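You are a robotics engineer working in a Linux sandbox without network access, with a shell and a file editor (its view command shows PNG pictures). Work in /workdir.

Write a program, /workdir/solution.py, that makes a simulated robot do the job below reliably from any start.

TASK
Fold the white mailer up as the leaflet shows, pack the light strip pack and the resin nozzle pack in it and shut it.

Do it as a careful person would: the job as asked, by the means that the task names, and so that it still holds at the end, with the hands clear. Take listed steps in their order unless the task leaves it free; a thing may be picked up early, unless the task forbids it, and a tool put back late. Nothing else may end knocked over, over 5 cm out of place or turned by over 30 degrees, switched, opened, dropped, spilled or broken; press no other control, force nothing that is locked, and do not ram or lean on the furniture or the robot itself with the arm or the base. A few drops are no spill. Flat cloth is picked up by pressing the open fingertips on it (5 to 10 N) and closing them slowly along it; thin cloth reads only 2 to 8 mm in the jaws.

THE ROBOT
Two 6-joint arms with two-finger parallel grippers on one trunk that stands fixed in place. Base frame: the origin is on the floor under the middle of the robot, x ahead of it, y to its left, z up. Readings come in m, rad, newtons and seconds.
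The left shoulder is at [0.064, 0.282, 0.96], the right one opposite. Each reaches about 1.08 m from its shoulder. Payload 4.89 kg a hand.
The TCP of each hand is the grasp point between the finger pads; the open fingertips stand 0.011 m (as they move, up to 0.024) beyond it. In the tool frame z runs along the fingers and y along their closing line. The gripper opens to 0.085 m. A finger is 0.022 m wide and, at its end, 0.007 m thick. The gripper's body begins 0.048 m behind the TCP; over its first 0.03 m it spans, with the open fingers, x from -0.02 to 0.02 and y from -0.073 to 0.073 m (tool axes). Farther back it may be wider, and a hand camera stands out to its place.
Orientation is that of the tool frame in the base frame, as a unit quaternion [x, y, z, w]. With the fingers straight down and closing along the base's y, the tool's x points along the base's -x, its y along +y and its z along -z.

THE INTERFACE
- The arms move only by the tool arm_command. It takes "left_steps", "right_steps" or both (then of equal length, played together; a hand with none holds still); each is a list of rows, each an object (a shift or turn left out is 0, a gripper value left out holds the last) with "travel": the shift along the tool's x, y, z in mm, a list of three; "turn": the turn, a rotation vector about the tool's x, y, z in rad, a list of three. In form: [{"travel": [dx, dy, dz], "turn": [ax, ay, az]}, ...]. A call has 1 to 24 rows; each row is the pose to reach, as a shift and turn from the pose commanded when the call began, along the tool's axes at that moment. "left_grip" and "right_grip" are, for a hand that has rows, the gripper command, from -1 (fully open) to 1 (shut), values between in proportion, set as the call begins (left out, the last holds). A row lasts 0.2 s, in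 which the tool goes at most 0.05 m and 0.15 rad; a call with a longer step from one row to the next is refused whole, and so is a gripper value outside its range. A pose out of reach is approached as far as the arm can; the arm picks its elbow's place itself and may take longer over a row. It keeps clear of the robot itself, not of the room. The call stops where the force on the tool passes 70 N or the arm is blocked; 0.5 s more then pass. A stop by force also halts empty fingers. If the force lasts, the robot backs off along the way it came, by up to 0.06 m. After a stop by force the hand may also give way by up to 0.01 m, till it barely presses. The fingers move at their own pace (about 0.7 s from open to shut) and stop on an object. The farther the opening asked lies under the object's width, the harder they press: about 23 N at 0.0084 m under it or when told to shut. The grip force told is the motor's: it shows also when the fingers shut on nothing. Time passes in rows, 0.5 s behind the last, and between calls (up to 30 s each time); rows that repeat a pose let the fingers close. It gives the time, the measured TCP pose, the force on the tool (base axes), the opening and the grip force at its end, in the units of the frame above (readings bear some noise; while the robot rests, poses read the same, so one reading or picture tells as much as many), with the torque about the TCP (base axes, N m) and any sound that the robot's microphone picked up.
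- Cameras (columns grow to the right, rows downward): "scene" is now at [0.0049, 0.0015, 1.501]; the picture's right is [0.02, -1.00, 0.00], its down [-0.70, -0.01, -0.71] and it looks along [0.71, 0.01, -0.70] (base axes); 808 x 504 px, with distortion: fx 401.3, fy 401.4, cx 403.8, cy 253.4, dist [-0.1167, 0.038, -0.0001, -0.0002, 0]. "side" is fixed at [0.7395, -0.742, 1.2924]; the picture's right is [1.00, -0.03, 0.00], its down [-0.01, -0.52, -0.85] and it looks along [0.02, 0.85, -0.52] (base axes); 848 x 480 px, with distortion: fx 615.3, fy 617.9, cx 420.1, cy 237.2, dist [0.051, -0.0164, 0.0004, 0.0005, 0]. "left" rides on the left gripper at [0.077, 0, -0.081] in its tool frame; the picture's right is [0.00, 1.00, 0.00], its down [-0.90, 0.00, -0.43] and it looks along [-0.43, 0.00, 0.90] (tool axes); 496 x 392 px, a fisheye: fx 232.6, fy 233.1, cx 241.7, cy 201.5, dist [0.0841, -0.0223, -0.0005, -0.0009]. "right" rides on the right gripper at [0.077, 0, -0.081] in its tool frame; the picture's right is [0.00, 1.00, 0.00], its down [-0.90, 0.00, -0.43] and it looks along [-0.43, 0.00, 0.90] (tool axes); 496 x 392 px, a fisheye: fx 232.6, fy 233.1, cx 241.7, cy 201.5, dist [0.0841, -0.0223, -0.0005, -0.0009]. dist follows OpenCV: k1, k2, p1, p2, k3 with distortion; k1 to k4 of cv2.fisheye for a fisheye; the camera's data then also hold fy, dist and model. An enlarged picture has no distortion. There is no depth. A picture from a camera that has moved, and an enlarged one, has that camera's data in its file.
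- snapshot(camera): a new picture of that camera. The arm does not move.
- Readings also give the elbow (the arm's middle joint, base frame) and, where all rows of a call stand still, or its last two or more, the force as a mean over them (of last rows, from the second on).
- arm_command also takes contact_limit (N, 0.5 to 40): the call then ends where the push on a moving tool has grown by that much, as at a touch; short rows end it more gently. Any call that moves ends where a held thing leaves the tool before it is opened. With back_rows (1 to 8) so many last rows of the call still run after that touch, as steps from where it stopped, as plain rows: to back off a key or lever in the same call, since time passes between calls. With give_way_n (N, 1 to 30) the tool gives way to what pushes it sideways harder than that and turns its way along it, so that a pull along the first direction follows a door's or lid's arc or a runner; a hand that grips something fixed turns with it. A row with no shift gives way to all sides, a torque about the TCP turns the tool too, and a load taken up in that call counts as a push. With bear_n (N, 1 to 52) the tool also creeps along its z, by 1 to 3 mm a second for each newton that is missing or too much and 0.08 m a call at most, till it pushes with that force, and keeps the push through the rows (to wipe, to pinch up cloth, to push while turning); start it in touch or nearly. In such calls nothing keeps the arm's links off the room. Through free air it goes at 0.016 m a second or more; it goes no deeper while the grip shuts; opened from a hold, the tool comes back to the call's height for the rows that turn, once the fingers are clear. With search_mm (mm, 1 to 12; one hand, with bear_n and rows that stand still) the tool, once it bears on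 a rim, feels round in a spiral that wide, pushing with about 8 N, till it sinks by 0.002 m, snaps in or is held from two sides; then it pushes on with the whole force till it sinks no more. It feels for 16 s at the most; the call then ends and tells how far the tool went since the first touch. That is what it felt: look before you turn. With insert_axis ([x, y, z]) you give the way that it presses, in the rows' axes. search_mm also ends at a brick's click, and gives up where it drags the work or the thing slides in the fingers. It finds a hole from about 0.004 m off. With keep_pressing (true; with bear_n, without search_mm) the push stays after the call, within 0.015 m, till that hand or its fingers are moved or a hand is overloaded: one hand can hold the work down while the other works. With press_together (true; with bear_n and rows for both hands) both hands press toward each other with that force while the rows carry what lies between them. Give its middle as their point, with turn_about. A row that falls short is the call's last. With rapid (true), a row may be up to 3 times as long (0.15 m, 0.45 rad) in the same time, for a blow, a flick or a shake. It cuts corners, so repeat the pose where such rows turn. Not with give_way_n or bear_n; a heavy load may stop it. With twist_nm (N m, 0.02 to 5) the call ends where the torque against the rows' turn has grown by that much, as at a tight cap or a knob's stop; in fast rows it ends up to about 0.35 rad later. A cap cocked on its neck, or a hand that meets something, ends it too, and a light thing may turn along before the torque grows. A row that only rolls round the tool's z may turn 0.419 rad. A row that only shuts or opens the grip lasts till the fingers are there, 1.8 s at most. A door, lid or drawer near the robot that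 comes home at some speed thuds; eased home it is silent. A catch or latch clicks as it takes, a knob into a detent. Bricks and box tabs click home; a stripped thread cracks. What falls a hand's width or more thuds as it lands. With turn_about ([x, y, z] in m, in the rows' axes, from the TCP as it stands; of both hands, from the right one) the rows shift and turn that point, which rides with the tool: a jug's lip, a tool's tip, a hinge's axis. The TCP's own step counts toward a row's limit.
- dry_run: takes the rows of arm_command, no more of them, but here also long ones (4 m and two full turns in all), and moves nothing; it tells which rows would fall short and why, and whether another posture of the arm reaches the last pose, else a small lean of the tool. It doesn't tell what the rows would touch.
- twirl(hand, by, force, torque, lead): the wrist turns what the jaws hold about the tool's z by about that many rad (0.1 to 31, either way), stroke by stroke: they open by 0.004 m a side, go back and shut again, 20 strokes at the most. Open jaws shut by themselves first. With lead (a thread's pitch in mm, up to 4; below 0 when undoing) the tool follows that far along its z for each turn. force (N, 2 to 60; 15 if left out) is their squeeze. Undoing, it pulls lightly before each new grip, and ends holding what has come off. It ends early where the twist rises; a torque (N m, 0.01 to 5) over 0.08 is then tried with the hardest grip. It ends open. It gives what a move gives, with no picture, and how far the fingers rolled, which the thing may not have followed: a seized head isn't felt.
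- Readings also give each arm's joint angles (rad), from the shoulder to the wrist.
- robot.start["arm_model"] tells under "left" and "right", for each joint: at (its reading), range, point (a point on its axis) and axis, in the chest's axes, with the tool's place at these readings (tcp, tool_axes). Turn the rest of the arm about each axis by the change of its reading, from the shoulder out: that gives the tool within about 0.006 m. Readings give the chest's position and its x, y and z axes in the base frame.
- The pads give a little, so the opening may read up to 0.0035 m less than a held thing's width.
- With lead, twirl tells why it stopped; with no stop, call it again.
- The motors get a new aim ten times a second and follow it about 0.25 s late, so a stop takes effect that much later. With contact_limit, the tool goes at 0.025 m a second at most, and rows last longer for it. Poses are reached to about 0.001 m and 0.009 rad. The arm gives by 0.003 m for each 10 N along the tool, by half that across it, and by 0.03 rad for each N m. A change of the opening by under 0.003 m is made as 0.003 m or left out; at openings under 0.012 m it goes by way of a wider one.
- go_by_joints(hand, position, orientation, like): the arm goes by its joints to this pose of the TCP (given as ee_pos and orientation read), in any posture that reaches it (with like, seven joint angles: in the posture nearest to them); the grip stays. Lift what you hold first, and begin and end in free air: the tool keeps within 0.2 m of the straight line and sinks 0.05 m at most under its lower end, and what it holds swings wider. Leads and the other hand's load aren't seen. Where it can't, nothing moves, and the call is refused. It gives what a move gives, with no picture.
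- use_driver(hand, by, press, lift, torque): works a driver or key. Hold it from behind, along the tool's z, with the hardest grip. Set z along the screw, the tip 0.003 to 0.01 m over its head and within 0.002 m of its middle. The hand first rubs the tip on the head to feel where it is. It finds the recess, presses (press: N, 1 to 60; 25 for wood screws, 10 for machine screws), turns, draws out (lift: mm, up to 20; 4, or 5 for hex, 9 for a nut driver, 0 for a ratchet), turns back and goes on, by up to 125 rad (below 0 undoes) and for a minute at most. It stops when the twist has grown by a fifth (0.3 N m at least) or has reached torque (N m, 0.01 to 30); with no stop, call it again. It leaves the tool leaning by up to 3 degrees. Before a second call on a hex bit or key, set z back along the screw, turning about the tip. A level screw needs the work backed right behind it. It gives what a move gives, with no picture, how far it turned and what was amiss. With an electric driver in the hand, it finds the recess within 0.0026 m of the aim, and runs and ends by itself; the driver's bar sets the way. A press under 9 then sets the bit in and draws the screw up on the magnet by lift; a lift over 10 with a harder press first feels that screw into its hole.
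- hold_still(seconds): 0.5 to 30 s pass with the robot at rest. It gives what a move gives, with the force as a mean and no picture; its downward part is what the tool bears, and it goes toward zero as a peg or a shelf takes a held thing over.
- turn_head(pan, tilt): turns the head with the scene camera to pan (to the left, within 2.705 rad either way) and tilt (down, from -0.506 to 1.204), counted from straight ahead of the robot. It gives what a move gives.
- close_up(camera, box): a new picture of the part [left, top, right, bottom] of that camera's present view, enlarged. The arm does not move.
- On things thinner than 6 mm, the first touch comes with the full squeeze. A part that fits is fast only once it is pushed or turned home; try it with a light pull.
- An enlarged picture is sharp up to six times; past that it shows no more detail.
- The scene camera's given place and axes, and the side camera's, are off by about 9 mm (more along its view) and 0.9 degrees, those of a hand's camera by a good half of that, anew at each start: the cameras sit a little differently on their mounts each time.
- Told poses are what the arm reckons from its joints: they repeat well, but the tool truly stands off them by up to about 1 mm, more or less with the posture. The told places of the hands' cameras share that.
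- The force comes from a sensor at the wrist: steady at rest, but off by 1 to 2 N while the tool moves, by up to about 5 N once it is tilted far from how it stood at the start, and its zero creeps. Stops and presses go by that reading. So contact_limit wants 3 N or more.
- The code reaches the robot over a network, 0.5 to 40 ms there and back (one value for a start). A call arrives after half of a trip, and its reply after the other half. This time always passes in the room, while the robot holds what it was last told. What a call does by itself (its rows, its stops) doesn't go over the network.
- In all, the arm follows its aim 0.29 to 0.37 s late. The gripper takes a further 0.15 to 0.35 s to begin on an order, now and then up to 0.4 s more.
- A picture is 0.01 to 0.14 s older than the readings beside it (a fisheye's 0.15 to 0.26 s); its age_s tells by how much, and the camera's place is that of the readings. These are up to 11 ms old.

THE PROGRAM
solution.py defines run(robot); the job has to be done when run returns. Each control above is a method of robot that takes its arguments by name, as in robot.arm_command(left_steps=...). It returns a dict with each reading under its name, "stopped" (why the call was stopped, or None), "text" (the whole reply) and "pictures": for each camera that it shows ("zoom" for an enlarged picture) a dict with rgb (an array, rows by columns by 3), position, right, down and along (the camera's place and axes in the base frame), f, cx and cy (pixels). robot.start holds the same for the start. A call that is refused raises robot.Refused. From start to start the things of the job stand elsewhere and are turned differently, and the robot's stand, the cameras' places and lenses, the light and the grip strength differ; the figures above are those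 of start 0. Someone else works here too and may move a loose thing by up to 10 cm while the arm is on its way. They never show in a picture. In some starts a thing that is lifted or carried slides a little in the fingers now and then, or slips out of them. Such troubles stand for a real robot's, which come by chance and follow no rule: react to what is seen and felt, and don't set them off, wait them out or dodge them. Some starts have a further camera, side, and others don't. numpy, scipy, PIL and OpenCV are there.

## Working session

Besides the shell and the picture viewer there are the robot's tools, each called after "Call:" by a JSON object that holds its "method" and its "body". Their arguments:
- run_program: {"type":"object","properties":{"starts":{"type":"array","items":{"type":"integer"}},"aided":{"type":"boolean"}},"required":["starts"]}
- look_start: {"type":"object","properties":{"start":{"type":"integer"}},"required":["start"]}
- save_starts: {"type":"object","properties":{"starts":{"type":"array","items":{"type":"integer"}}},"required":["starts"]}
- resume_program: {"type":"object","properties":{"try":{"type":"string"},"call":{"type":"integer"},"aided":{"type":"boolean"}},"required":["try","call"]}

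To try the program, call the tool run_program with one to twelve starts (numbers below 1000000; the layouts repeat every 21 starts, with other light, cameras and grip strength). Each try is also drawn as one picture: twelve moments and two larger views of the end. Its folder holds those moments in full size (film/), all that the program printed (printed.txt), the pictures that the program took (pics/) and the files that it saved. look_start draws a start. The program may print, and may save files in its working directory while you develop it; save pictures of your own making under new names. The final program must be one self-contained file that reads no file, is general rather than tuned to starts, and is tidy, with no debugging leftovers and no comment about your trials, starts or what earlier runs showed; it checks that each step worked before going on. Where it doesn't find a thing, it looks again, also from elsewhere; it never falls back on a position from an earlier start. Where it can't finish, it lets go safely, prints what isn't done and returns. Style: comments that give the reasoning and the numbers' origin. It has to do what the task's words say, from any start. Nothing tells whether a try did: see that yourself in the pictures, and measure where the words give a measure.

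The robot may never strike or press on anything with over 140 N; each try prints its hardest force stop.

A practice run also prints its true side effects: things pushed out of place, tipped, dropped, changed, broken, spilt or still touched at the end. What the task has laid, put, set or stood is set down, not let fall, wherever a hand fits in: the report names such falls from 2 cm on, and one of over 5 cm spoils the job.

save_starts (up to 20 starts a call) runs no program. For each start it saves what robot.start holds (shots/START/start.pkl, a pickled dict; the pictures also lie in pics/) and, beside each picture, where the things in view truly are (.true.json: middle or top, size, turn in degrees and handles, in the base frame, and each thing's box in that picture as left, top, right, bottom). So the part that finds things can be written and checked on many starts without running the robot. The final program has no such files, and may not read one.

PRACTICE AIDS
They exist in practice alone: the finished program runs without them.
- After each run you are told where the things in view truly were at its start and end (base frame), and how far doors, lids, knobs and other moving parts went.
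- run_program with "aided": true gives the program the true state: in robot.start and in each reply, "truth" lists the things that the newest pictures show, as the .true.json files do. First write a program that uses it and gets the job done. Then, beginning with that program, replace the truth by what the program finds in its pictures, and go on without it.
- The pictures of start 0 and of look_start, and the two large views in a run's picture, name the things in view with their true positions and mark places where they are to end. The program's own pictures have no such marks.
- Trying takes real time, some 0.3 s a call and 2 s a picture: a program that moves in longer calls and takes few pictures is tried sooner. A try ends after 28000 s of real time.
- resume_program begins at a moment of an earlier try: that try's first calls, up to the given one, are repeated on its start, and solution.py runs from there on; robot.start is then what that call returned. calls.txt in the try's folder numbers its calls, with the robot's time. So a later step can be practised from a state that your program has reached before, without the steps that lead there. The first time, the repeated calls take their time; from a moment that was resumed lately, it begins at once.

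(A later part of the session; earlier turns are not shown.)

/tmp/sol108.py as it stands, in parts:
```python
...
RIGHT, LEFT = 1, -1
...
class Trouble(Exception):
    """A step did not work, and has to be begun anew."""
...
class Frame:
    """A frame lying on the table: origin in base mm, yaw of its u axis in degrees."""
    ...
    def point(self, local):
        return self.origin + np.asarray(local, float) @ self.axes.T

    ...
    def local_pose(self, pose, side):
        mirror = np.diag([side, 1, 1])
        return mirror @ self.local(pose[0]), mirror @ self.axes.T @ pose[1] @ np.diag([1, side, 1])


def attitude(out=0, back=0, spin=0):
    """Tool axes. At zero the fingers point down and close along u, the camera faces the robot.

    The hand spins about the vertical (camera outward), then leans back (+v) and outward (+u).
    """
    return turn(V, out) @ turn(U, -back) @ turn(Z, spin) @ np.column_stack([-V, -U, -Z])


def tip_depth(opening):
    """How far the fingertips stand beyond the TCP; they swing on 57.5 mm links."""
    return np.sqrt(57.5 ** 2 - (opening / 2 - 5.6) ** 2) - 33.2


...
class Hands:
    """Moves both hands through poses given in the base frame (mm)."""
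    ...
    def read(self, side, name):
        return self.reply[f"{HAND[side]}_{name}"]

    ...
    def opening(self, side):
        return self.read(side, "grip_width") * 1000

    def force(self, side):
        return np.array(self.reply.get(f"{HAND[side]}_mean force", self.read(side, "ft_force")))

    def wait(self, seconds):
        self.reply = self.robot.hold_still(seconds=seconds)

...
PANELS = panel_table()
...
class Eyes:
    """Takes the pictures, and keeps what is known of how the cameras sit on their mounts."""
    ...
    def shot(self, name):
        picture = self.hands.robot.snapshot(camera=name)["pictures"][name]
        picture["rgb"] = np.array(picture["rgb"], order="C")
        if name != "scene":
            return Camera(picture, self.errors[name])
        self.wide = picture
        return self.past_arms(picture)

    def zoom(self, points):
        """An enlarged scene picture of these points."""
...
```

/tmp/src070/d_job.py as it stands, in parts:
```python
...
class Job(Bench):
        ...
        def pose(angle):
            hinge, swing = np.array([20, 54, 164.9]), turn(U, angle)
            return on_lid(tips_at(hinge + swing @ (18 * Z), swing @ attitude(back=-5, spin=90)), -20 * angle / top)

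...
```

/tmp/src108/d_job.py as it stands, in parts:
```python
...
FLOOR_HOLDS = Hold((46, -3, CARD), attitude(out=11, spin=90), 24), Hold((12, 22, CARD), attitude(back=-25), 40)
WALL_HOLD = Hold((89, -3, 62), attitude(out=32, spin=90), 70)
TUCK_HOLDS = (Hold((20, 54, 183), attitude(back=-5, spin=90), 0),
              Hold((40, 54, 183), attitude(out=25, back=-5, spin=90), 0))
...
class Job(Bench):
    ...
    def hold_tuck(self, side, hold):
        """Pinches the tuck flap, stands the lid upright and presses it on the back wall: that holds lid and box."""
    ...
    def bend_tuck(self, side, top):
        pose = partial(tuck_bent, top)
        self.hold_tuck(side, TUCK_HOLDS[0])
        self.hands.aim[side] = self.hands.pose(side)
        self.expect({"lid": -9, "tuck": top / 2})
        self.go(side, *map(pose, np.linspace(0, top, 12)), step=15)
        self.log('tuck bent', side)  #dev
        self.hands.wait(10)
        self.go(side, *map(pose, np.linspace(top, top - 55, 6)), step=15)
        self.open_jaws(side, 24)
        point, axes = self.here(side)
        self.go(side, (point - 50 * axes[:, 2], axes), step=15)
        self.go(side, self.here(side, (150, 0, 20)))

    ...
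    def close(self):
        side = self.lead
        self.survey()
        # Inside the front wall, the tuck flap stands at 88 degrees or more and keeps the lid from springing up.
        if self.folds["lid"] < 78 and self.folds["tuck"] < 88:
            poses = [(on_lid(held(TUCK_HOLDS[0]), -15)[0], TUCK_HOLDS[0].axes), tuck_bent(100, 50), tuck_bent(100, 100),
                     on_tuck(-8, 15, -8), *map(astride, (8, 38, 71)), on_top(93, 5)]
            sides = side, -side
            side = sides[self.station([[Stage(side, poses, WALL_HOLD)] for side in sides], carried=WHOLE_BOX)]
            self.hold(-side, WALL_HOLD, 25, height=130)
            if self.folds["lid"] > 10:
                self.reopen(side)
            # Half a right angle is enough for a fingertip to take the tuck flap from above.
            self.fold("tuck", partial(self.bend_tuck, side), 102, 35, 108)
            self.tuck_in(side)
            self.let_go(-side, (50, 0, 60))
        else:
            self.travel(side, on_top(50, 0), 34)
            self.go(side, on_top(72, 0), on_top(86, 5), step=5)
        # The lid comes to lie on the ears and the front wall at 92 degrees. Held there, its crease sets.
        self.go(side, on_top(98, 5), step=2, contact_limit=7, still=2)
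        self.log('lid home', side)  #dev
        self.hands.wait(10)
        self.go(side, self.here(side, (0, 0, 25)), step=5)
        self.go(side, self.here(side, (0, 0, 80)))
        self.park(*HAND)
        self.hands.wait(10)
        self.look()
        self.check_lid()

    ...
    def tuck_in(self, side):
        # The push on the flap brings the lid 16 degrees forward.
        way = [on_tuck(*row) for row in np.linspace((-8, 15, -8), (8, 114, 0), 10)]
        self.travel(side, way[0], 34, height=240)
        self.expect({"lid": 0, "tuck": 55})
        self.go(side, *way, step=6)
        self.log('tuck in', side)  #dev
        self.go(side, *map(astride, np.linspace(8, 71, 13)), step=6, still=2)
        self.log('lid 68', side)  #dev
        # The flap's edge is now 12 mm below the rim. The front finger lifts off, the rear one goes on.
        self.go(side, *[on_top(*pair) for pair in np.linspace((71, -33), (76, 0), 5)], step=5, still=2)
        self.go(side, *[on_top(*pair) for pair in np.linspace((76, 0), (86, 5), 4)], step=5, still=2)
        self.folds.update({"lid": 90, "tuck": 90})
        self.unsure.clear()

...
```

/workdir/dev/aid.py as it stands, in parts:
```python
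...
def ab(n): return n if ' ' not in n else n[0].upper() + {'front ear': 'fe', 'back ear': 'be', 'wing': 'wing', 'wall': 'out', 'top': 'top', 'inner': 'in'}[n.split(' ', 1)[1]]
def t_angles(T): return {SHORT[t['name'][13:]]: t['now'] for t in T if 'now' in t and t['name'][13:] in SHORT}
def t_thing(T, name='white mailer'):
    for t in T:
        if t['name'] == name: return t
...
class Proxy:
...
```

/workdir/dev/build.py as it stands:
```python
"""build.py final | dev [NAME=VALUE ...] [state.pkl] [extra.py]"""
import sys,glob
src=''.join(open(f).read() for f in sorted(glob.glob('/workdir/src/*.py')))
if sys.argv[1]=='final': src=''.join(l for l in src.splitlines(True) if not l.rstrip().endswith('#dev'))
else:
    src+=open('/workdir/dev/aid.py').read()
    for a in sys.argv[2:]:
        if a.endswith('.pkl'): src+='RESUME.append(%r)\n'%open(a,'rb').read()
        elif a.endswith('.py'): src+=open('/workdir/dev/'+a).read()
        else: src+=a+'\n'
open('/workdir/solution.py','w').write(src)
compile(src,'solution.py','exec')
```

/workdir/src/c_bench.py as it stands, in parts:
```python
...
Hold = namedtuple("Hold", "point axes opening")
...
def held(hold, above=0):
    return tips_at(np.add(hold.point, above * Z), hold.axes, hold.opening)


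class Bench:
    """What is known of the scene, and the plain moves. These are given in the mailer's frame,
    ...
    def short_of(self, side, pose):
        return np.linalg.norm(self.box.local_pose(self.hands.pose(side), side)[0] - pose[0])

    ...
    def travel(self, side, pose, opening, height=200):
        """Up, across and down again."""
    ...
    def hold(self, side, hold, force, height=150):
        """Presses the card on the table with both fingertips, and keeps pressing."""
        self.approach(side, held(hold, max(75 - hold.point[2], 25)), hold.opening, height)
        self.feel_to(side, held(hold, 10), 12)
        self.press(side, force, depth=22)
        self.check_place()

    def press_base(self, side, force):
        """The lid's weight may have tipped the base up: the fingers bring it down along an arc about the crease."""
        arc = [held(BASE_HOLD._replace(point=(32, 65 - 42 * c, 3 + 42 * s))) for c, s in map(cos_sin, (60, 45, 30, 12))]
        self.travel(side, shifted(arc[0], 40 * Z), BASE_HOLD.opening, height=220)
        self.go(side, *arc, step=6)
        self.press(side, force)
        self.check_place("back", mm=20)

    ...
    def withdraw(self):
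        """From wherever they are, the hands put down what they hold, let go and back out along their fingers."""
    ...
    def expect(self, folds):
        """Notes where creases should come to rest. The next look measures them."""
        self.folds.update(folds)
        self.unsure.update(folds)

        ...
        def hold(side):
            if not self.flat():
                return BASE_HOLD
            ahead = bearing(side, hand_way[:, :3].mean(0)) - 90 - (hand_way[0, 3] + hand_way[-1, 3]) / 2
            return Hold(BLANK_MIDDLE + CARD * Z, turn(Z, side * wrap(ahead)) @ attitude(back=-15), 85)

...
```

View /tmp/s.png

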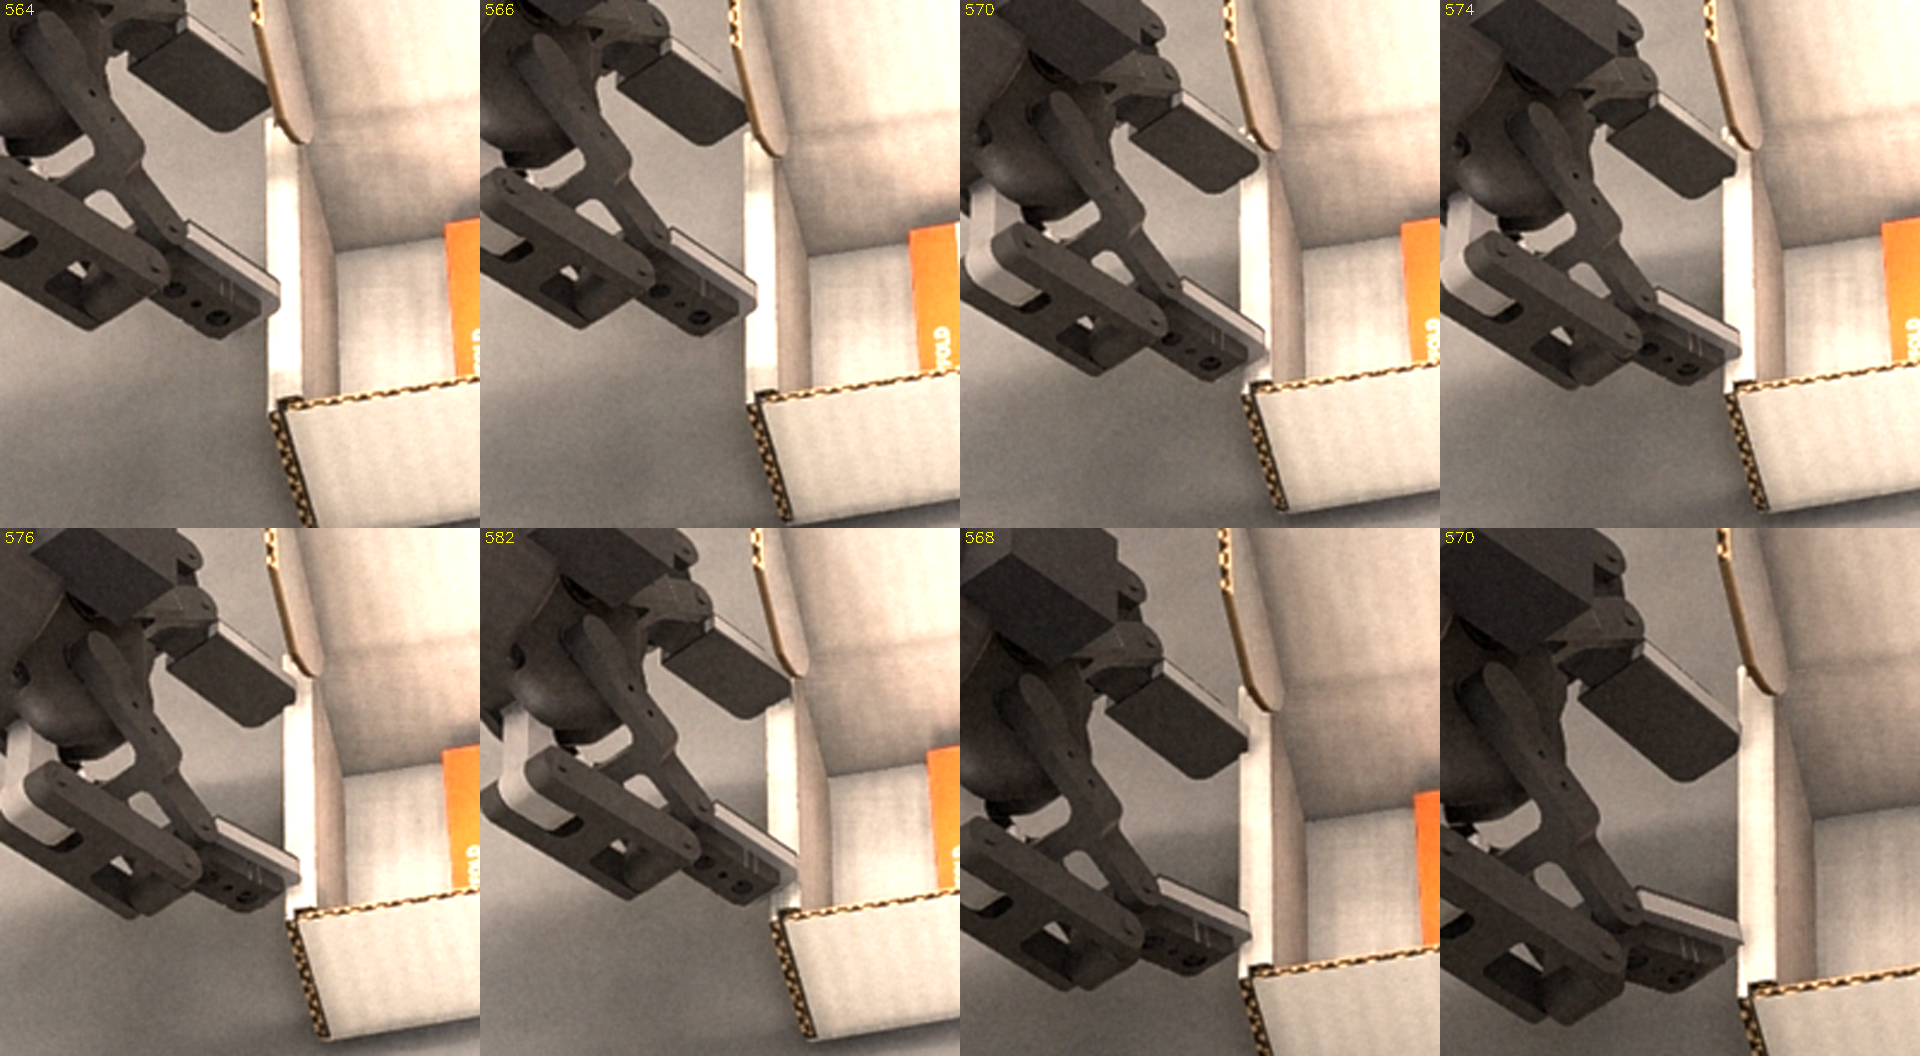

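```bash
cd /workdir && python3 - <<'EOF'
p='src/d_job.py'; s=open(p).read()
old='WALL_HOLD = Hold((89, -3, 62), attitude(out=32, spin=90), 70)\n'
new='''# The slanting fingertips nudge the box 3 mm away as they land; their middles then lie on the wall's outer edge.
WALL_HOLD = Hold((86, -3, 62), attitude(out=32, spin=90), 70)
'''
assert old in s; s=s.replace(old,new)
old='''        self.hold_tuck(side, TUCK_HOLDS[0])
        self.hands.aim[side] = self.hands.pose(side)
'''
new='''        self.hold_tuck(side, TUCK_HOLDS[0])
        self.check_hold(-side, WALL_HOLD)
        self.hands.aim[side] = self.hands.pose(side)
'''
assert old in s; s=s.replace(old,new)
old='''        self.travel(side, way[0], 34, height=240)
        self.expect({"lid": 0, "tuck": 55})
'''
new='''        self.travel(side, way[0], 34, height=240)
        self.check_hold(-side, WALL_HOLD)
        self.expect({"lid": 0, "tuck": 55})
'''
assert old in s; s=s.replace(old,new)
old='self.hold(-side, WALL_HOLD, 25, height=130)'
new='self.hold(-side, WALL_HOLD, 20, height=130)'
assert old in s; s=s.replace(old,new)
open(p,'w').write(s)
p='src/c_bench.py'; s=open(p).read()
old='''    def press_base(self, side, force):'''
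new='''    def check_hold(self, side, hold):
        """A hand that has slipped off goes on pressing, and sinks by 15 mm or more."""
        if self.short_of(side, held(hold)) > 13:
            raise Trouble("the holding hand has slipped off")

    def press_base(self, side, force):'''
assert old in s; s=s.replace(old,new)
open(p,'w').write(s)
EOF
cat > dev/xj2.py <<'EOF'
def run(robot):
    p = Proxy(robot); job = Job.__new__(Job); job.hands = H = Hands(p); job.eyes = Eyes(H); job.box = Frame([665, 46, 730], -89)
    job.eyes.shot('scene'); job.folds = dict.fromkeys(list(PANELS)[1:], 90.0); job.unsure = set(); job.lead = RIGHT; job.turn = 0; job.surveyed = None
    def tb():
        job.eyes.zoom(job.box.point([(-120, -70, 0), (120, 70, 220)])); m = t_thing(p.T)
        return Frame([m['centre'][0]*1000, m['centre'][1]*1000, 730], m['yaw'])
    def tip(tag, s=LEFT):
        b = tb(); q, R = b.local_pose(H.pose(s), s); A = t_angles(p.T)
        print(tag, 't%.0f' % H.reply['time_s'], (q + R @ [0, 0, tip_depth(H.opening(s))]).round(1), 'w%.1f' % H.opening(s), 'F', (b.axes.T @ H.force(s) * [s, 1, 1]).round(), 'short %.1f' % job.short_of(s, held(WALL_HOLD)), 'box', b.origin[:2], b.yaw, {ab(k): A[k] for k in ('lid', 'tuck', 'left wing') if k in A})
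        return b
    def look(self, *c):
        b = tip('look'); self.box = Frame(b.point((BIAS, 0, 0)), b.yaw); self.folds.update(t_angles(p.T)); self.unsure = set()
    Bench.look = look; Bench.log = lambda self, tag, side=RIGHT: tip(tag); Bench.station = lambda self, *a, **k: 0
    Bench.survey = lambda self: self.look()
    Job.check_lid = lambda self: None
    try: job.close()
    except Trouble as t: print('TROUBLE', t); job.withdraw(); tip('end')
EOF
python3 dev/build.py dev xj2.py BIAS=-3
```

```text
(no output)
```

Call:
{"method": "resume_program", "body": {"try": "113_start343", "call": 507, "aided": true}}

```text
start 343: the program ran to its end; ended at 1245 s after 45 calls; force stops 0; side effects: none; picture: runs/115_start343/film.png
truly, at the start (base frame, m): white mailer middle [0.8, -0.012, 0.731], turned 42.0 degrees; light strip pack middle [0.81, -0.276, 0.738], turned 71.0 degrees; white mailer inside top [0.798, -0.009, 0.733], turned 42.0 degrees; resin nozzle pack middle [0.986, -0.298, 0.738], turned 64.0 degrees; white mailer tuck flap middle [0.637, 0.168, 0.731], turned to -0.0 degrees (shut 90.0, open 0.0); white mailer left lid wing middle [0.616, 0.045, 0.731], turned to 0.0 degrees (shut 90.0, open 0.0); white mailer lid middle [0.689, 0.11, 0.731], turned to -0.0 degrees (shut 90.0, open 0.0); white mailer left back ear middle [0.665, -0.024, 0.731], turned to 0.0 degrees (shut 90.0, open 0.0); white mailer back wall middle [0.744, 0.05, 0.731], turned to -0.0 degrees (shut 90.0, open 0.0); white mailer right lid wing middle [0.762, 0.177, 0.731], turned to 0.0 degrees (shut 90.0, open 0.0); white mailer left inner wall middle [0.664, -0.135, 0.731], turned to 0.0 degrees (shut 90.0, open 0.0); white mailer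 left outer wall middle [0.713, -0.091, 0.731], turned to -0.0 degrees (shut 90.0, open 0.0); white mailer left wall top middle [0.688, -0.113, 0.731], turned to 0.0 degrees (shut 90.0, open 0.0); white mailer right back ear middle [0.826, 0.121, 0.731], turned to 0.0 degrees (shut 90.0, open 0.0); white mailer left front ear middle [0.775, -0.146, 0.731], turned to -0.0 degrees (shut 90.0, open 0.0); water bottle cap middle [0.36, -0.7, 1.051], turned 180.0 degrees
truly, at the end (base frame, m): white mailer middle [0.665, 0.046, 0.731], turned -87.0 degrees; light strip pack middle [0.67, 0.0, 0.741], turned 3.0 degrees; resin nozzle pack middle [0.664, 0.067, 0.741], turned 4.0 degrees; water bottle middle [0.36, -0.7, 0.976], turned 180.0 degrees; water bottle cap middle [0.36, -0.7, 1.051], turned 180.0 degrees; rinsing glass middle [0.36, -0.84, 0.938], turned 180.0 degrees; blue polish bottle middle [0.67, 0.725, 0.767], turned -90.0 degrees; white paint jar middle [0.48, -0.71, 0.69], turned -105.0 degrees; blue paint jar cap middle [0.38, -0.73, 0.707], turned -105.0 degrees; paint drawer middle [0.32, -0.757, 0.698], slid to 0.0 (shut 0.0, open 0.33); duster middle [0.836, 0.465, 0.746], its own corners [[0.791, 0.57, 0.733], [0.886, 0.509, 0.733], [0.779, 0.371, 0.733], [0.861, 0.462, 0.747]], 27% lying open
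truly, parts that move: white mailer tuck flap turns from 90 (shut) to 0 (open) degrees: -0 at the start, -0 to 111.9 on the way, 88 at the end; white mailer left lid wing turns from 90 (shut) to 0 (open) degrees: 0 at the start, 0 to 89.6 on the way, 89.6 at the end; white mailer lid turns from 90 (shut) to 0 (open) degrees: -0 at the start, -18.3 to 91.5 on the way, 91.5 at the end; white mailer left back ear turns from 90 (shut) to 0 (open) degrees: 0 at the start, 0 to 0 on the way, 0 at the end; white mailer back wall turns from 90 (shut) to 0 (open) degrees: -0 at the start, -0 to 91.1 on the way, 91 at the end; white mailer right lid wing turns from 90 (shut) to 0 (open) degrees: 0 at the start, 0 to 93.3 on the way, 93.3 at the end; white mailer left inner wall turns from 90 (shut) to 0 (open) degrees: 0 at the start, 0 to 91.1 on the way, 91.1 at the end; white mailer left outer wall turns from 90 (shut) to 0 (open) degrees: -0 at the start, -0 to 90.4 on the way, 89.5 at the end
look t1139 [88.8 -2.4 85.9] w70.4 F [-0. -1. -3.] short 24.4 box [664.  47.] -87.0 {'lid': -4.0, 'tuck': 1.5, 'Lwing': 89.6}
look t1142 [89.1 -3.2 87.7] w70.4 F [ 0. -1. -3.] short 25.5 box [664.  47.] -87.0 {'lid': -4.0, 'tuck': 1.5, 'Lwing': 89.6}
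look t1148 [90.1 -2.8 59.1] w73.6 F [ 1. -3. 17.] short 4.0 box [664.  47.] -87.0 {'lid': -4.0, 'tuck': 1.5, 'Lwing': 89.6}
look t1153 [89.9 -3.5 58.9] w74.3 F [ 2. -4. 20.] short 4.4 box [665.  47.] -87.0 {'lid': -4.0, 'tuck': 1.5, 'Lwing': 89.6}
look t1163 [89.9 -3.5 58.9] w74.3 F [ 3. -4. 20.] short 4.4 box [665.  47.] -87.0 {'lid': -1.5, 'tuck': 6.5, 'Lwing': 89.6}
tuck bent t1168 [90.  -3.5 58.9] w74.3 F [ 3. -3. 20.] short 4.4 box [665.  47.] -87.0 {'lid': -18.3, 'tuck': 107.5, 'Lwing': 89.6}
look t1188 [90.2 -3.  58.8] w74.3 F [ 4. -4. 20.] short 4.5 box [665.  47.] -87.0 {'lid': -7.4, 'tuck': 54.0, 'Lwing': 89.6}
tuck in t1195 [90.3 -3.1 58.8] w74.3 F [ 3. -4. 19.] short 4.5 box [665.  47.] -87.0 {'lid': 10.2, 'tuck': 110.4, 'Lwing': 89.6}
lid 68 t1202 [90.3 -3.  58.8] w74.3 F [ 3. -3. 19.] short 4.5 box [665.  47.] -87.0 {'lid': 67.9, 'tuck': 111.8, 'Lwing': 89.6}
lid home t1216 [140.8  -2.9 152.4] w70.4 F [-0. -1. -3.] short 103.5 box [665.  46.] -87.0 {'lid': 91.5, 'tuck': 88.0, 'Lwing': 89.6}
look t1245 [ 506.8 -147.3  241.8] w70.4 F [-2.  1. -1.] short 469.8 box [665.  46.] -87.0 {}
```

```bash
cd /workdir && python3 dev/build.py dev xj2.py BIAS=3.5
```

```text
(no output)
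```

Call:
{"method": "resume_program", "body": {"try": "113_start343", "call": 507, "aided": true}}

```text
start 343: the program ran to its end; ended at 1245 s after 45 calls; force stops 0; side effects: none; picture: runs/116_start343/film.png
truly, at the start (base frame, m): white mailer middle [0.8, -0.012, 0.731], turned 42.0 degrees; light strip pack middle [0.81, -0.276, 0.738], turned 71.0 degrees; white mailer inside top [0.798, -0.009, 0.733], turned 42.0 degrees; resin nozzle pack middle [0.986, -0.298, 0.738], turned 64.0 degrees; white mailer tuck flap middle [0.637, 0.168, 0.731], turned to -0.0 degrees (shut 90.0, open 0.0); white mailer left lid wing middle [0.616, 0.045, 0.731], turned to 0.0 degrees (shut 90.0, open 0.0); white mailer lid middle [0.689, 0.11, 0.731], turned to -0.0 degrees (shut 90.0, open 0.0); white mailer left back ear middle [0.665, -0.024, 0.731], turned to 0.0 degrees (shut 90.0, open 0.0); white mailer back wall middle [0.744, 0.05, 0.731], turned to -0.0 degrees (shut 90.0, open 0.0); white mailer right lid wing middle [0.762, 0.177, 0.731], turned to 0.0 degrees (shut 90.0, open 0.0); white mailer left inner wall middle [0.664, -0.135, 0.731], turned to 0.0 degrees (shut 90.0, open 0.0); white mailer left outer wall middle [0.713, -0.091, 0.731], turned to -0.0 degrees (shut 90.0, open 0.0); white mailer left wall top middle [0.688, -0.113, 0.731], turned to 0.0 degrees (shut 90.0, open 0.0); white mailer right back ear middle [0.826, 0.121, 0.731], turned to 0.0 degrees (shut 90.0, open 0.0); white mailer left front ear middle [0.775, -0.146, 0.731], turned to -0.0 degrees (shut 90.0, open 0.0); water bottle cap middle [0.36, -0.7, 1.051], turned 180.0 degrees
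truly, at the end (base frame, m): white mailer middle [0.665, 0.038, 0.731], turned -89.0 degrees; light strip pack middle [0.669, -0.009, 0.741], turned 1.0 degrees; resin nozzle pack middle [0.665, 0.058, 0.741], turned 2.0 degrees; water bottle middle [0.36, -0.7, 0.976], turned 180.0 degrees; water bottle cap middle [0.36, -0.7, 1.051], turned 180.0 degrees; rinsing glass middle [0.36, -0.84, 0.938], turned 180.0 degrees; blue polish bottle middle [0.67, 0.725, 0.767], turned -90.0 degrees; white paint jar middle [0.48, -0.71, 0.69], turned -105.0 degrees; blue paint jar cap middle [0.38, -0.73, 0.707], turned -105.0 degrees; paint drawer middle [0.32, -0.757, 0.698], slid to 0.0 (shut 0.0, open 0.33); duster middle [0.836, 0.465, 0.746], its own corners [[0.791, 0.57, 0.733], [0.886, 0.509, 0.733], [0.779, 0.371, 0.733], [0.861, 0.462, 0.747]], 27% lying open
truly, parts that move: white mailer tuck flap turns from 90 (shut) to 0 (open) degrees: -0 at the start, -0 to 112.5 on the way, 88 at the end; white mailer left lid wing turns from 90 (shut) to 0 (open) degrees: 0 at the start, 0 to 92.9 on the way, 89.6 at the end; white mailer lid turns from 90 (shut) to 0 (open) degrees: -0 at the start, -18.6 to 91.5 on the way, 91.5 at the end; white mailer left back ear turns from 90 (shut) to 0 (open) degrees: 0 at the start, 0 to 0 on the way, 0 at the end; white mailer back wall turns from 90 (shut) to 0 (open) degrees: -0 at the start, -0 to 91.1 on the way, 91 at the end; white mailer right lid wing turns from 90 (shut) to 0 (open) degrees: 0 at the start, 0 to 93.3 on the way, 93.2 at the end; white mailer left inner wall turns from 90 (shut) to 0 (open) degrees: 0 at the start, 0 to 91.1 on the way, 91.1 at the end; white mailer left outer wall turns from 90 (shut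) to 0 (open) degrees: -0 at the start, -0 to 90.4 on the way, 89.5 at the end
look t1139 [88.8 -2.4 85.9] w70.4 F [-0. -1. -3.] short 24.4 box [664.  47.] -87.0 {'lid': -4.0, 'tuck': 1.5, 'Lwing': 89.6}
look t1142 [87.  -4.2 87.7] w70.8 F [ 0. -2. -2.] short 25.5 box [664.  43.] -88.0 {'lid': -4.1, 'tuck': 1.5, 'Lwing': 90.4}
look t1148 [87.7 -5.3 61.2] w74.3 F [ 1. -3. 17.] short 2.0 box [665.  38.] -89.0 {'lid': -4.2, 'tuck': 1.4, 'Lwing': 89.6}
look t1153 [88.4 -5.  60.5] w74.1 F [ 2. -3. 19.] short 6.3 box [665.  38.] -89.0 {'lid': -4.2, 'tuck': 1.4, 'Lwing': 89.6}
look t1163 [88.3 -5.  60.3] w74.3 F [ 2. -3. 20.] short 6.3 box [665.  38.] -89.0 {'lid': -1.5, 'tuck': 6.4, 'Lwing': 89.6}
tuck bent t1168 [88.4 -5.  60.2] w74.3 F [ 2. -3. 20.] short 6.5 box [665.  38.] -89.0 {'lid': -18.3, 'tuck': 107.5, 'Lwing': 89.6}
look t1188 [88.5 -4.8 60.3] w74.8 F [ 3. -3. 20.] short 6.4 box [665.  38.] -89.0 {'lid': -7.4, 'tuck': 53.9, 'Lwing': 89.6}
tuck in t1195 [88.5 -4.8 60.3] w74.8 F [ 2. -3. 20.] short 6.4 box [665.  38.] -89.0 {'lid': 10.7, 'tuck': 111.4, 'Lwing': 89.6}
lid 68 t1202 [88.5 -4.7 60.2] w74.8 F [ 2. -3. 20.] short 6.5 box [665.  38.] -89.0 {'lid': 68.2, 'tuck': 112.5, 'Lwing': 89.6}
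lid home t1216 [137.7  -4.8 153.3] w70.4 F [-0. -1. -3.] short 106.6 box [665.  38.] -89.0 {'lid': 91.5, 'tuck': 88.0, 'Lwing': 89.6}
look t1245 [ 508.2 -164.3  243.6] w70.4 F [-1.  1. -1.] short 483.6 box [665.  38.] -89.0 {}
```

```bash
cd /workdir && python3 dev/build.py dev xj2.py BIAS=-7
```

```text
(no output)
```

Call:
{"method": "resume_program", "body": {"try": "113_start343", "call": 507, "aided": true}}

```text
start 343: the program ran to its end; ended at 1246 s after 45 calls; force stops 0; side effects: none; picture: runs/117_start343/film.png
truly, at the start (base frame, m): white mailer middle [0.8, -0.012, 0.731], turned 42.0 degrees; light strip pack middle [0.81, -0.276, 0.738], turned 71.0 degrees; white mailer inside top [0.798, -0.009, 0.733], turned 42.0 degrees; resin nozzle pack middle [0.986, -0.298, 0.738], turned 64.0 degrees; white mailer tuck flap middle [0.637, 0.168, 0.731], turned to -0.0 degrees (shut 90.0, open 0.0); white mailer left lid wing middle [0.616, 0.045, 0.731], turned to 0.0 degrees (shut 90.0, open 0.0); white mailer lid middle [0.689, 0.11, 0.731], turned to -0.0 degrees (shut 90.0, open 0.0); white mailer left back ear middle [0.665, -0.024, 0.731], turned to 0.0 degrees (shut 90.0, open 0.0); white mailer back wall middle [0.744, 0.05, 0.731], turned to -0.0 degrees (shut 90.0, open 0.0); white mailer right lid wing middle [0.762, 0.177, 0.731], turned to 0.0 degrees (shut 90.0, open 0.0); white mailer left inner wall middle [0.664, -0.135, 0.731], turned to 0.0 degrees (shut 90.0, open 0.0); white mailer left outer wall middle [0.713, -0.091, 0.731], turned to -0.0 degrees (shut 90.0, open 0.0); white mailer left wall top middle [0.688, -0.113, 0.731], turned to 0.0 degrees (shut 90.0, open 0.0); white mailer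 right back ear middle [0.826, 0.121, 0.731], turned to 0.0 degrees (shut 90.0, open 0.0); white mailer left front ear middle [0.775, -0.146, 0.731], turned to -0.0 degrees (shut 90.0, open 0.0); water bottle cap middle [0.36, -0.7, 1.051], turned 180.0 degrees
truly, at the end (base frame, m): white mailer middle [0.665, 0.046, 0.731], turned -87.0 degrees; light strip pack middle [0.67, -0.001, 0.741], turned 3.0 degrees; resin nozzle pack middle [0.664, 0.067, 0.741], turned 4.0 degrees; water bottle middle [0.36, -0.7, 0.976], turned 180.0 degrees; water bottle cap middle [0.36, -0.7, 1.051], turned 180.0 degrees; rinsing glass middle [0.36, -0.84, 0.938], turned 180.0 degrees; blue polish bottle middle [0.67, 0.725, 0.767], turned -90.0 degrees; white paint jar middle [0.48, -0.71, 0.69], turned -105.0 degrees; blue paint jar cap middle [0.38, -0.73, 0.707], turned -105.0 degrees; paint drawer middle [0.32, -0.757, 0.698], slid to 0.0 (shut 0.0, open 0.33); duster middle [0.836, 0.465, 0.746], its own corners [[0.791, 0.57, 0.733], [0.886, 0.509, 0.733], [0.779, 0.371, 0.733], [0.861, 0.462, 0.747]], 27% lying open
truly, parts that move: white mailer tuck flap turns from 90 (shut) to 0 (open) degrees: -0 at the start, -0 to 112.3 on the way, 88 at the end; white mailer left lid wing turns from 90 (shut) to 0 (open) degrees: 0 at the start, 0 to 89.6 on the way, 89.6 at the end; white mailer lid turns from 90 (shut) to 0 (open) degrees: -0 at the start, -18.5 to 91.5 on the way, 91.5 at the end; white mailer left back ear turns from 90 (shut) to 0 (open) degrees: 0 at the start, 0 to 0 on the way, 0 at the end; white mailer back wall turns from 90 (shut) to 0 (open) degrees: -0 at the start, -0 to 91.2 on the way, 91 at the end; white mailer right lid wing turns from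 90 (shut) to 0 (open) degrees: 0 at the start, 0 to 93.3 on the way, 93.2 at the end; white mailer left inner wall turns from 90 (shut) to 0 (open) degrees: 0 at the start, 0 to 91.1 on the way, 91.1 at the end; white mailer left outer wall turns from 90 (shut) to 0 (open) degrees: -0 at the start, -0 to 90.4 on the way, 89.5 at the end
look t1139 [88.8 -2.4 85.9] w70.4 F [-0. -1. -3.] short 24.4 box [664.  47.] -87.0 {'lid': -4.0, 'tuck': 1.5, 'Lwing': 89.6}
look t1142 [93.2 -3.3 88.1] w70.4 F [-0. -2. -2.] short 26.0 box [664.  47.] -87.0 {'lid': -4.0, 'tuck': 1.5, 'Lwing': 89.6}
look t1149 [93.8 -2.9 56.9] w74.1 F [ 1. -3. 17.] short 6.4 box [664.  47.] -87.0 {'lid': -4.0, 'tuck': 1.5, 'Lwing': 89.6}
look t1154 [94.1 -3.6 56.3] w74.1 F [ 2. -3. 18.] short 7.0 box [665.  47.] -87.0 {'lid': -4.0, 'tuck': 1.5, 'Lwing': 89.6}
look t1163 [94.2 -3.4 56. ] w74.8 F [ 3. -3. 20.] short 7.4 box [665.  47.] -87.0 {'lid': -1.4, 'tuck': 6.2, 'Lwing': 89.6}
tuck bent t1168 [94.2 -3.4 56. ] w74.8 F [ 3. -4. 20.] short 7.4 box [665.  47.] -87.0 {'lid': -18.5, 'tuck': 108.1, 'Lwing': 89.6}
look t1188 [94.2 -3.3 56. ] w74.8 F [ 3. -3. 21.] short 7.5 box [665.  47.] -87.0 {'lid': -7.4, 'tuck': 55.1, 'Lwing': 89.6}
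tuck in t1196 [94.9 -2.9 55.4] w74.8 F [ 3. -4. 21.] short 8.2 box [665.  47.] -87.0 {'lid': 10.4, 'tuck': 110.8, 'Lwing': 89.6}
lid 68 t1203 [95.9 -2.8 55.4] w74.8 F [ 3. -4. 21.] short 8.2 box [665.  46.] -87.0 {'lid': 68.0, 'tuck': 112.1, 'Lwing': 89.6}
lid home t1217 [145.2  -2.6 149.4] w70.4 F [ 1. -2. -3.] short 101.2 box [665.  46.] -87.0 {'lid': 91.5, 'tuck': 88.0, 'Lwing': 89.6}
look t1246 [ 506.  -146.7  243.7] w70.4 F [-1.  1. -1.] short 466.2 box [665.  46.] -87.0 {}
```

```bash
cd /workdir && cat > dev/xj3.py <<'EOF'
def run(robot):
    p = Proxy(robot); job = Job.__new__(Job); job.hands = H = Hands(p); job.eyes = Eyes(H); job.box = Frame([665, 46, 730], -89)
    job.eyes.shot('scene')
    def tb():
        job.eyes.zoom(job.box.point([(-120, -70, 0), (120, 70, 220)])); m = t_thing(p.T)
        return Frame([m['centre'][0]*1000, m['centre'][1]*1000, 730], m['yaw'])
    def tip(tag, s=LEFT):
        b = tb(); q, R = b.local_pose(H.pose(s), s)
        print(tag, 't%.0f' % H.reply['time_s'], (q + R @ [0, 0, tip_depth(H.opening(s))]).round(1), 'w%.1f' % H.opening(s), 'F', (b.axes.T @ H.force(s) * [s, 1, 1]).round(), 'lean %.1f' % np.degrees(np.arctan2(-R[0, 2], -R[2, 2])), 'box', b.origin[:2], b.yaw)
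    tip('now')
    for i in range(5): H.wait(4); tip('later')
EOF
python3 dev/build.py dev xj3.py
```

```text
(no output)
```

Call:
{"method": "resume_program", "body": {"try": "113_start343", "call": 510, "aided": true}}

```text
start 343: the program ran to its end; ended at 1169 s after 12 calls; force stops 0; side effects: mailer left side is still touched; mailer left roll is still touched; picture: runs/118_start343/film.png
truly, at the start (base frame, m): white mailer middle [0.8, -0.012, 0.731], turned 42.0 degrees; light strip pack middle [0.81, -0.276, 0.738], turned 71.0 degrees; white mailer inside top [0.798, -0.009, 0.733], turned 42.0 degrees; resin nozzle pack middle [0.986, -0.298, 0.738], turned 64.0 degrees; white mailer tuck flap middle [0.637, 0.168, 0.731], turned to -0.0 degrees (shut 90.0, open 0.0); white mailer left lid wing middle [0.616, 0.045, 0.731], turned to 0.0 degrees (shut 90.0, open 0.0); white mailer lid middle [0.689, 0.11, 0.731], turned to -0.0 degrees (shut 90.0, open 0.0); white mailer left back ear middle [0.665, -0.024, 0.731], turned to 0.0 degrees (shut 90.0, open 0.0); white mailer back wall middle [0.744, 0.05, 0.731], turned to -0.0 degrees (shut 90.0, open 0.0); white mailer right lid wing middle [0.762, 0.177, 0.731], turned to 0.0 degrees (shut 90.0, open 0.0); white mailer left inner wall middle [0.664, -0.135, 0.731], turned to 0.0 degrees (shut 90.0, open 0.0); white mailer left outer wall middle [0.713, -0.091, 0.731], turned to -0.0 degrees (shut 90.0, open 0.0); white mailer left wall top middle [0.688, -0.113, 0.731], turned to 0.0 degrees (shut 90.0, open 0.0); white mailer right back ear middle [0.826, 0.121, 0.731], turned to 0.0 degrees (shut 90.0, open 0.0); white mailer left front ear middle [0.775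, -0.146, 0.731], turned to -0.0 degrees (shut 90.0, open 0.0); water bottle cap middle [0.36, -0.7, 1.051], turned 180.0 degrees
truly, at the end (base frame, m): white mailer middle [0.666, 0.044, 0.731], turned -88.0 degrees; light strip pack middle [0.671, -0.002, 0.741], turned 2.0 degrees; white mailer inside top [0.67, 0.044, 0.733], turned -88.0 degrees; resin nozzle pack middle [0.666, 0.065, 0.741], turned 3.0 degrees; white mailer left wall top middle [0.663, 0.129, 0.791], turned to 88.2 degrees (shut 90.0, open 0.0); white mailer left outer wall middle [0.663, 0.132, 0.761], turned to 90.4 degrees (shut 90.0, open 0.0); white mailer left inner wall middle [0.663, 0.125, 0.762], turned to 91.1 degrees (shut 90.0, open 0.0); white mailer left front ear middle [0.632, 0.128, 0.76], turned to 90.0 degrees (shut 90.0, open 0.0); white mailer left lid wing middle [0.698, 0.123, 0.845], turned to 89.6 degrees (shut 90.0, open 0.0); white mailer front wall middle [0.612, 0.042, 0.761], turned to 89.5 degrees (shut 90.0, open 0.0); white mailer back wall middle [0.72, 0.046, 0.761], turned to 90.7 degrees (shut 90.0, open 0.0); white mailer lid middle [0.723, 0.047, 0.843], turned to -4.1 degrees (shut 90.0, open 0.0); white mailer tuck flap middle [0.727, 0.047, 0.921], turned to 1.4 degrees (shut 90.0, open 0.0); white mailer right inner wall middle [0.67, -0.037, 0.762], turned to 89.1 degrees (shut 90.0, open 0.0); white mailer right wall top middle [0.67, -0.041, 0.791], turned to 90.2 degrees (shut 90.0, open 0.0); white mailer right lid wing middle [0.704, -0.03, 0.845], turned to 93.2 degrees (shut 90.0, open 0.0)
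truly, parts that move: white mailer tuck flap turns from 90 (shut) to 0 (open) degrees: -0 at the start, -0 to 1.5 on the way, 1.4 at the end; white mailer left lid wing turns from 90 (shut) to 0 (open) degrees: 0 at the start, 0 to 89.6 on the way, 89.6 at the end; white mailer lid turns from 90 (shut) to 0 (open) degrees: -0 at the start, -4.1 to -0 on the way, -4.1 at the end; white mailer left back ear turns from 90 (shut) to 0 (open) degrees: 0 at the start, 0 to 0 on the way, 0 at the end; white mailer back wall turns from 90 (shut) to 0 (open) degrees: -0 at the start, -0 to 90.9 on the way, 90.7 at the end; white mailer right lid wing turns from 90 (shut) to 0 (open) degrees: 0 at the start, 0 to 93.3 on the way, 93.2 at the end; white mailer left inner wall turns from 90 (shut) to 0 (open) degrees: 0 at the start, 0 to 91.1 on the way, 91.1 at the end; white mailer left outer wall turns from 90 (shut) to 0 (open) degrees: -0 at the start, -0 to 90.4 on the way, 90.4 at the end
now t1146 [92.  -5.2 56.7] w76.0 F [ 2. -4. 18.] lean 32.7 box [666.  45.] -88.0
later t1150 [93.2 -5.1 55.4] w76.9 F [ 4. -4. 24.] lean 32.8 box [666.  45.] -88.0
later t1155 [94.1 -4.9 55.3] w77.1 F [ 4. -4. 23.] lean 32.8 box [666.  44.] -88.0
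later t1160 [94.  -4.8 55.2] w77.1 F [ 5. -4. 25.] lean 32.8 box [666.  44.] -88.0
later t1164 [94.  -4.8 55.2] w77.1 F [ 5. -4. 25.] lean 32.8 box [666.  44.] -88.0
later t1169 [94.  -4.8 55.2] w77.1 F [ 5. -4. 24.] lean 32.7 box [666.  44.] -88.0
```

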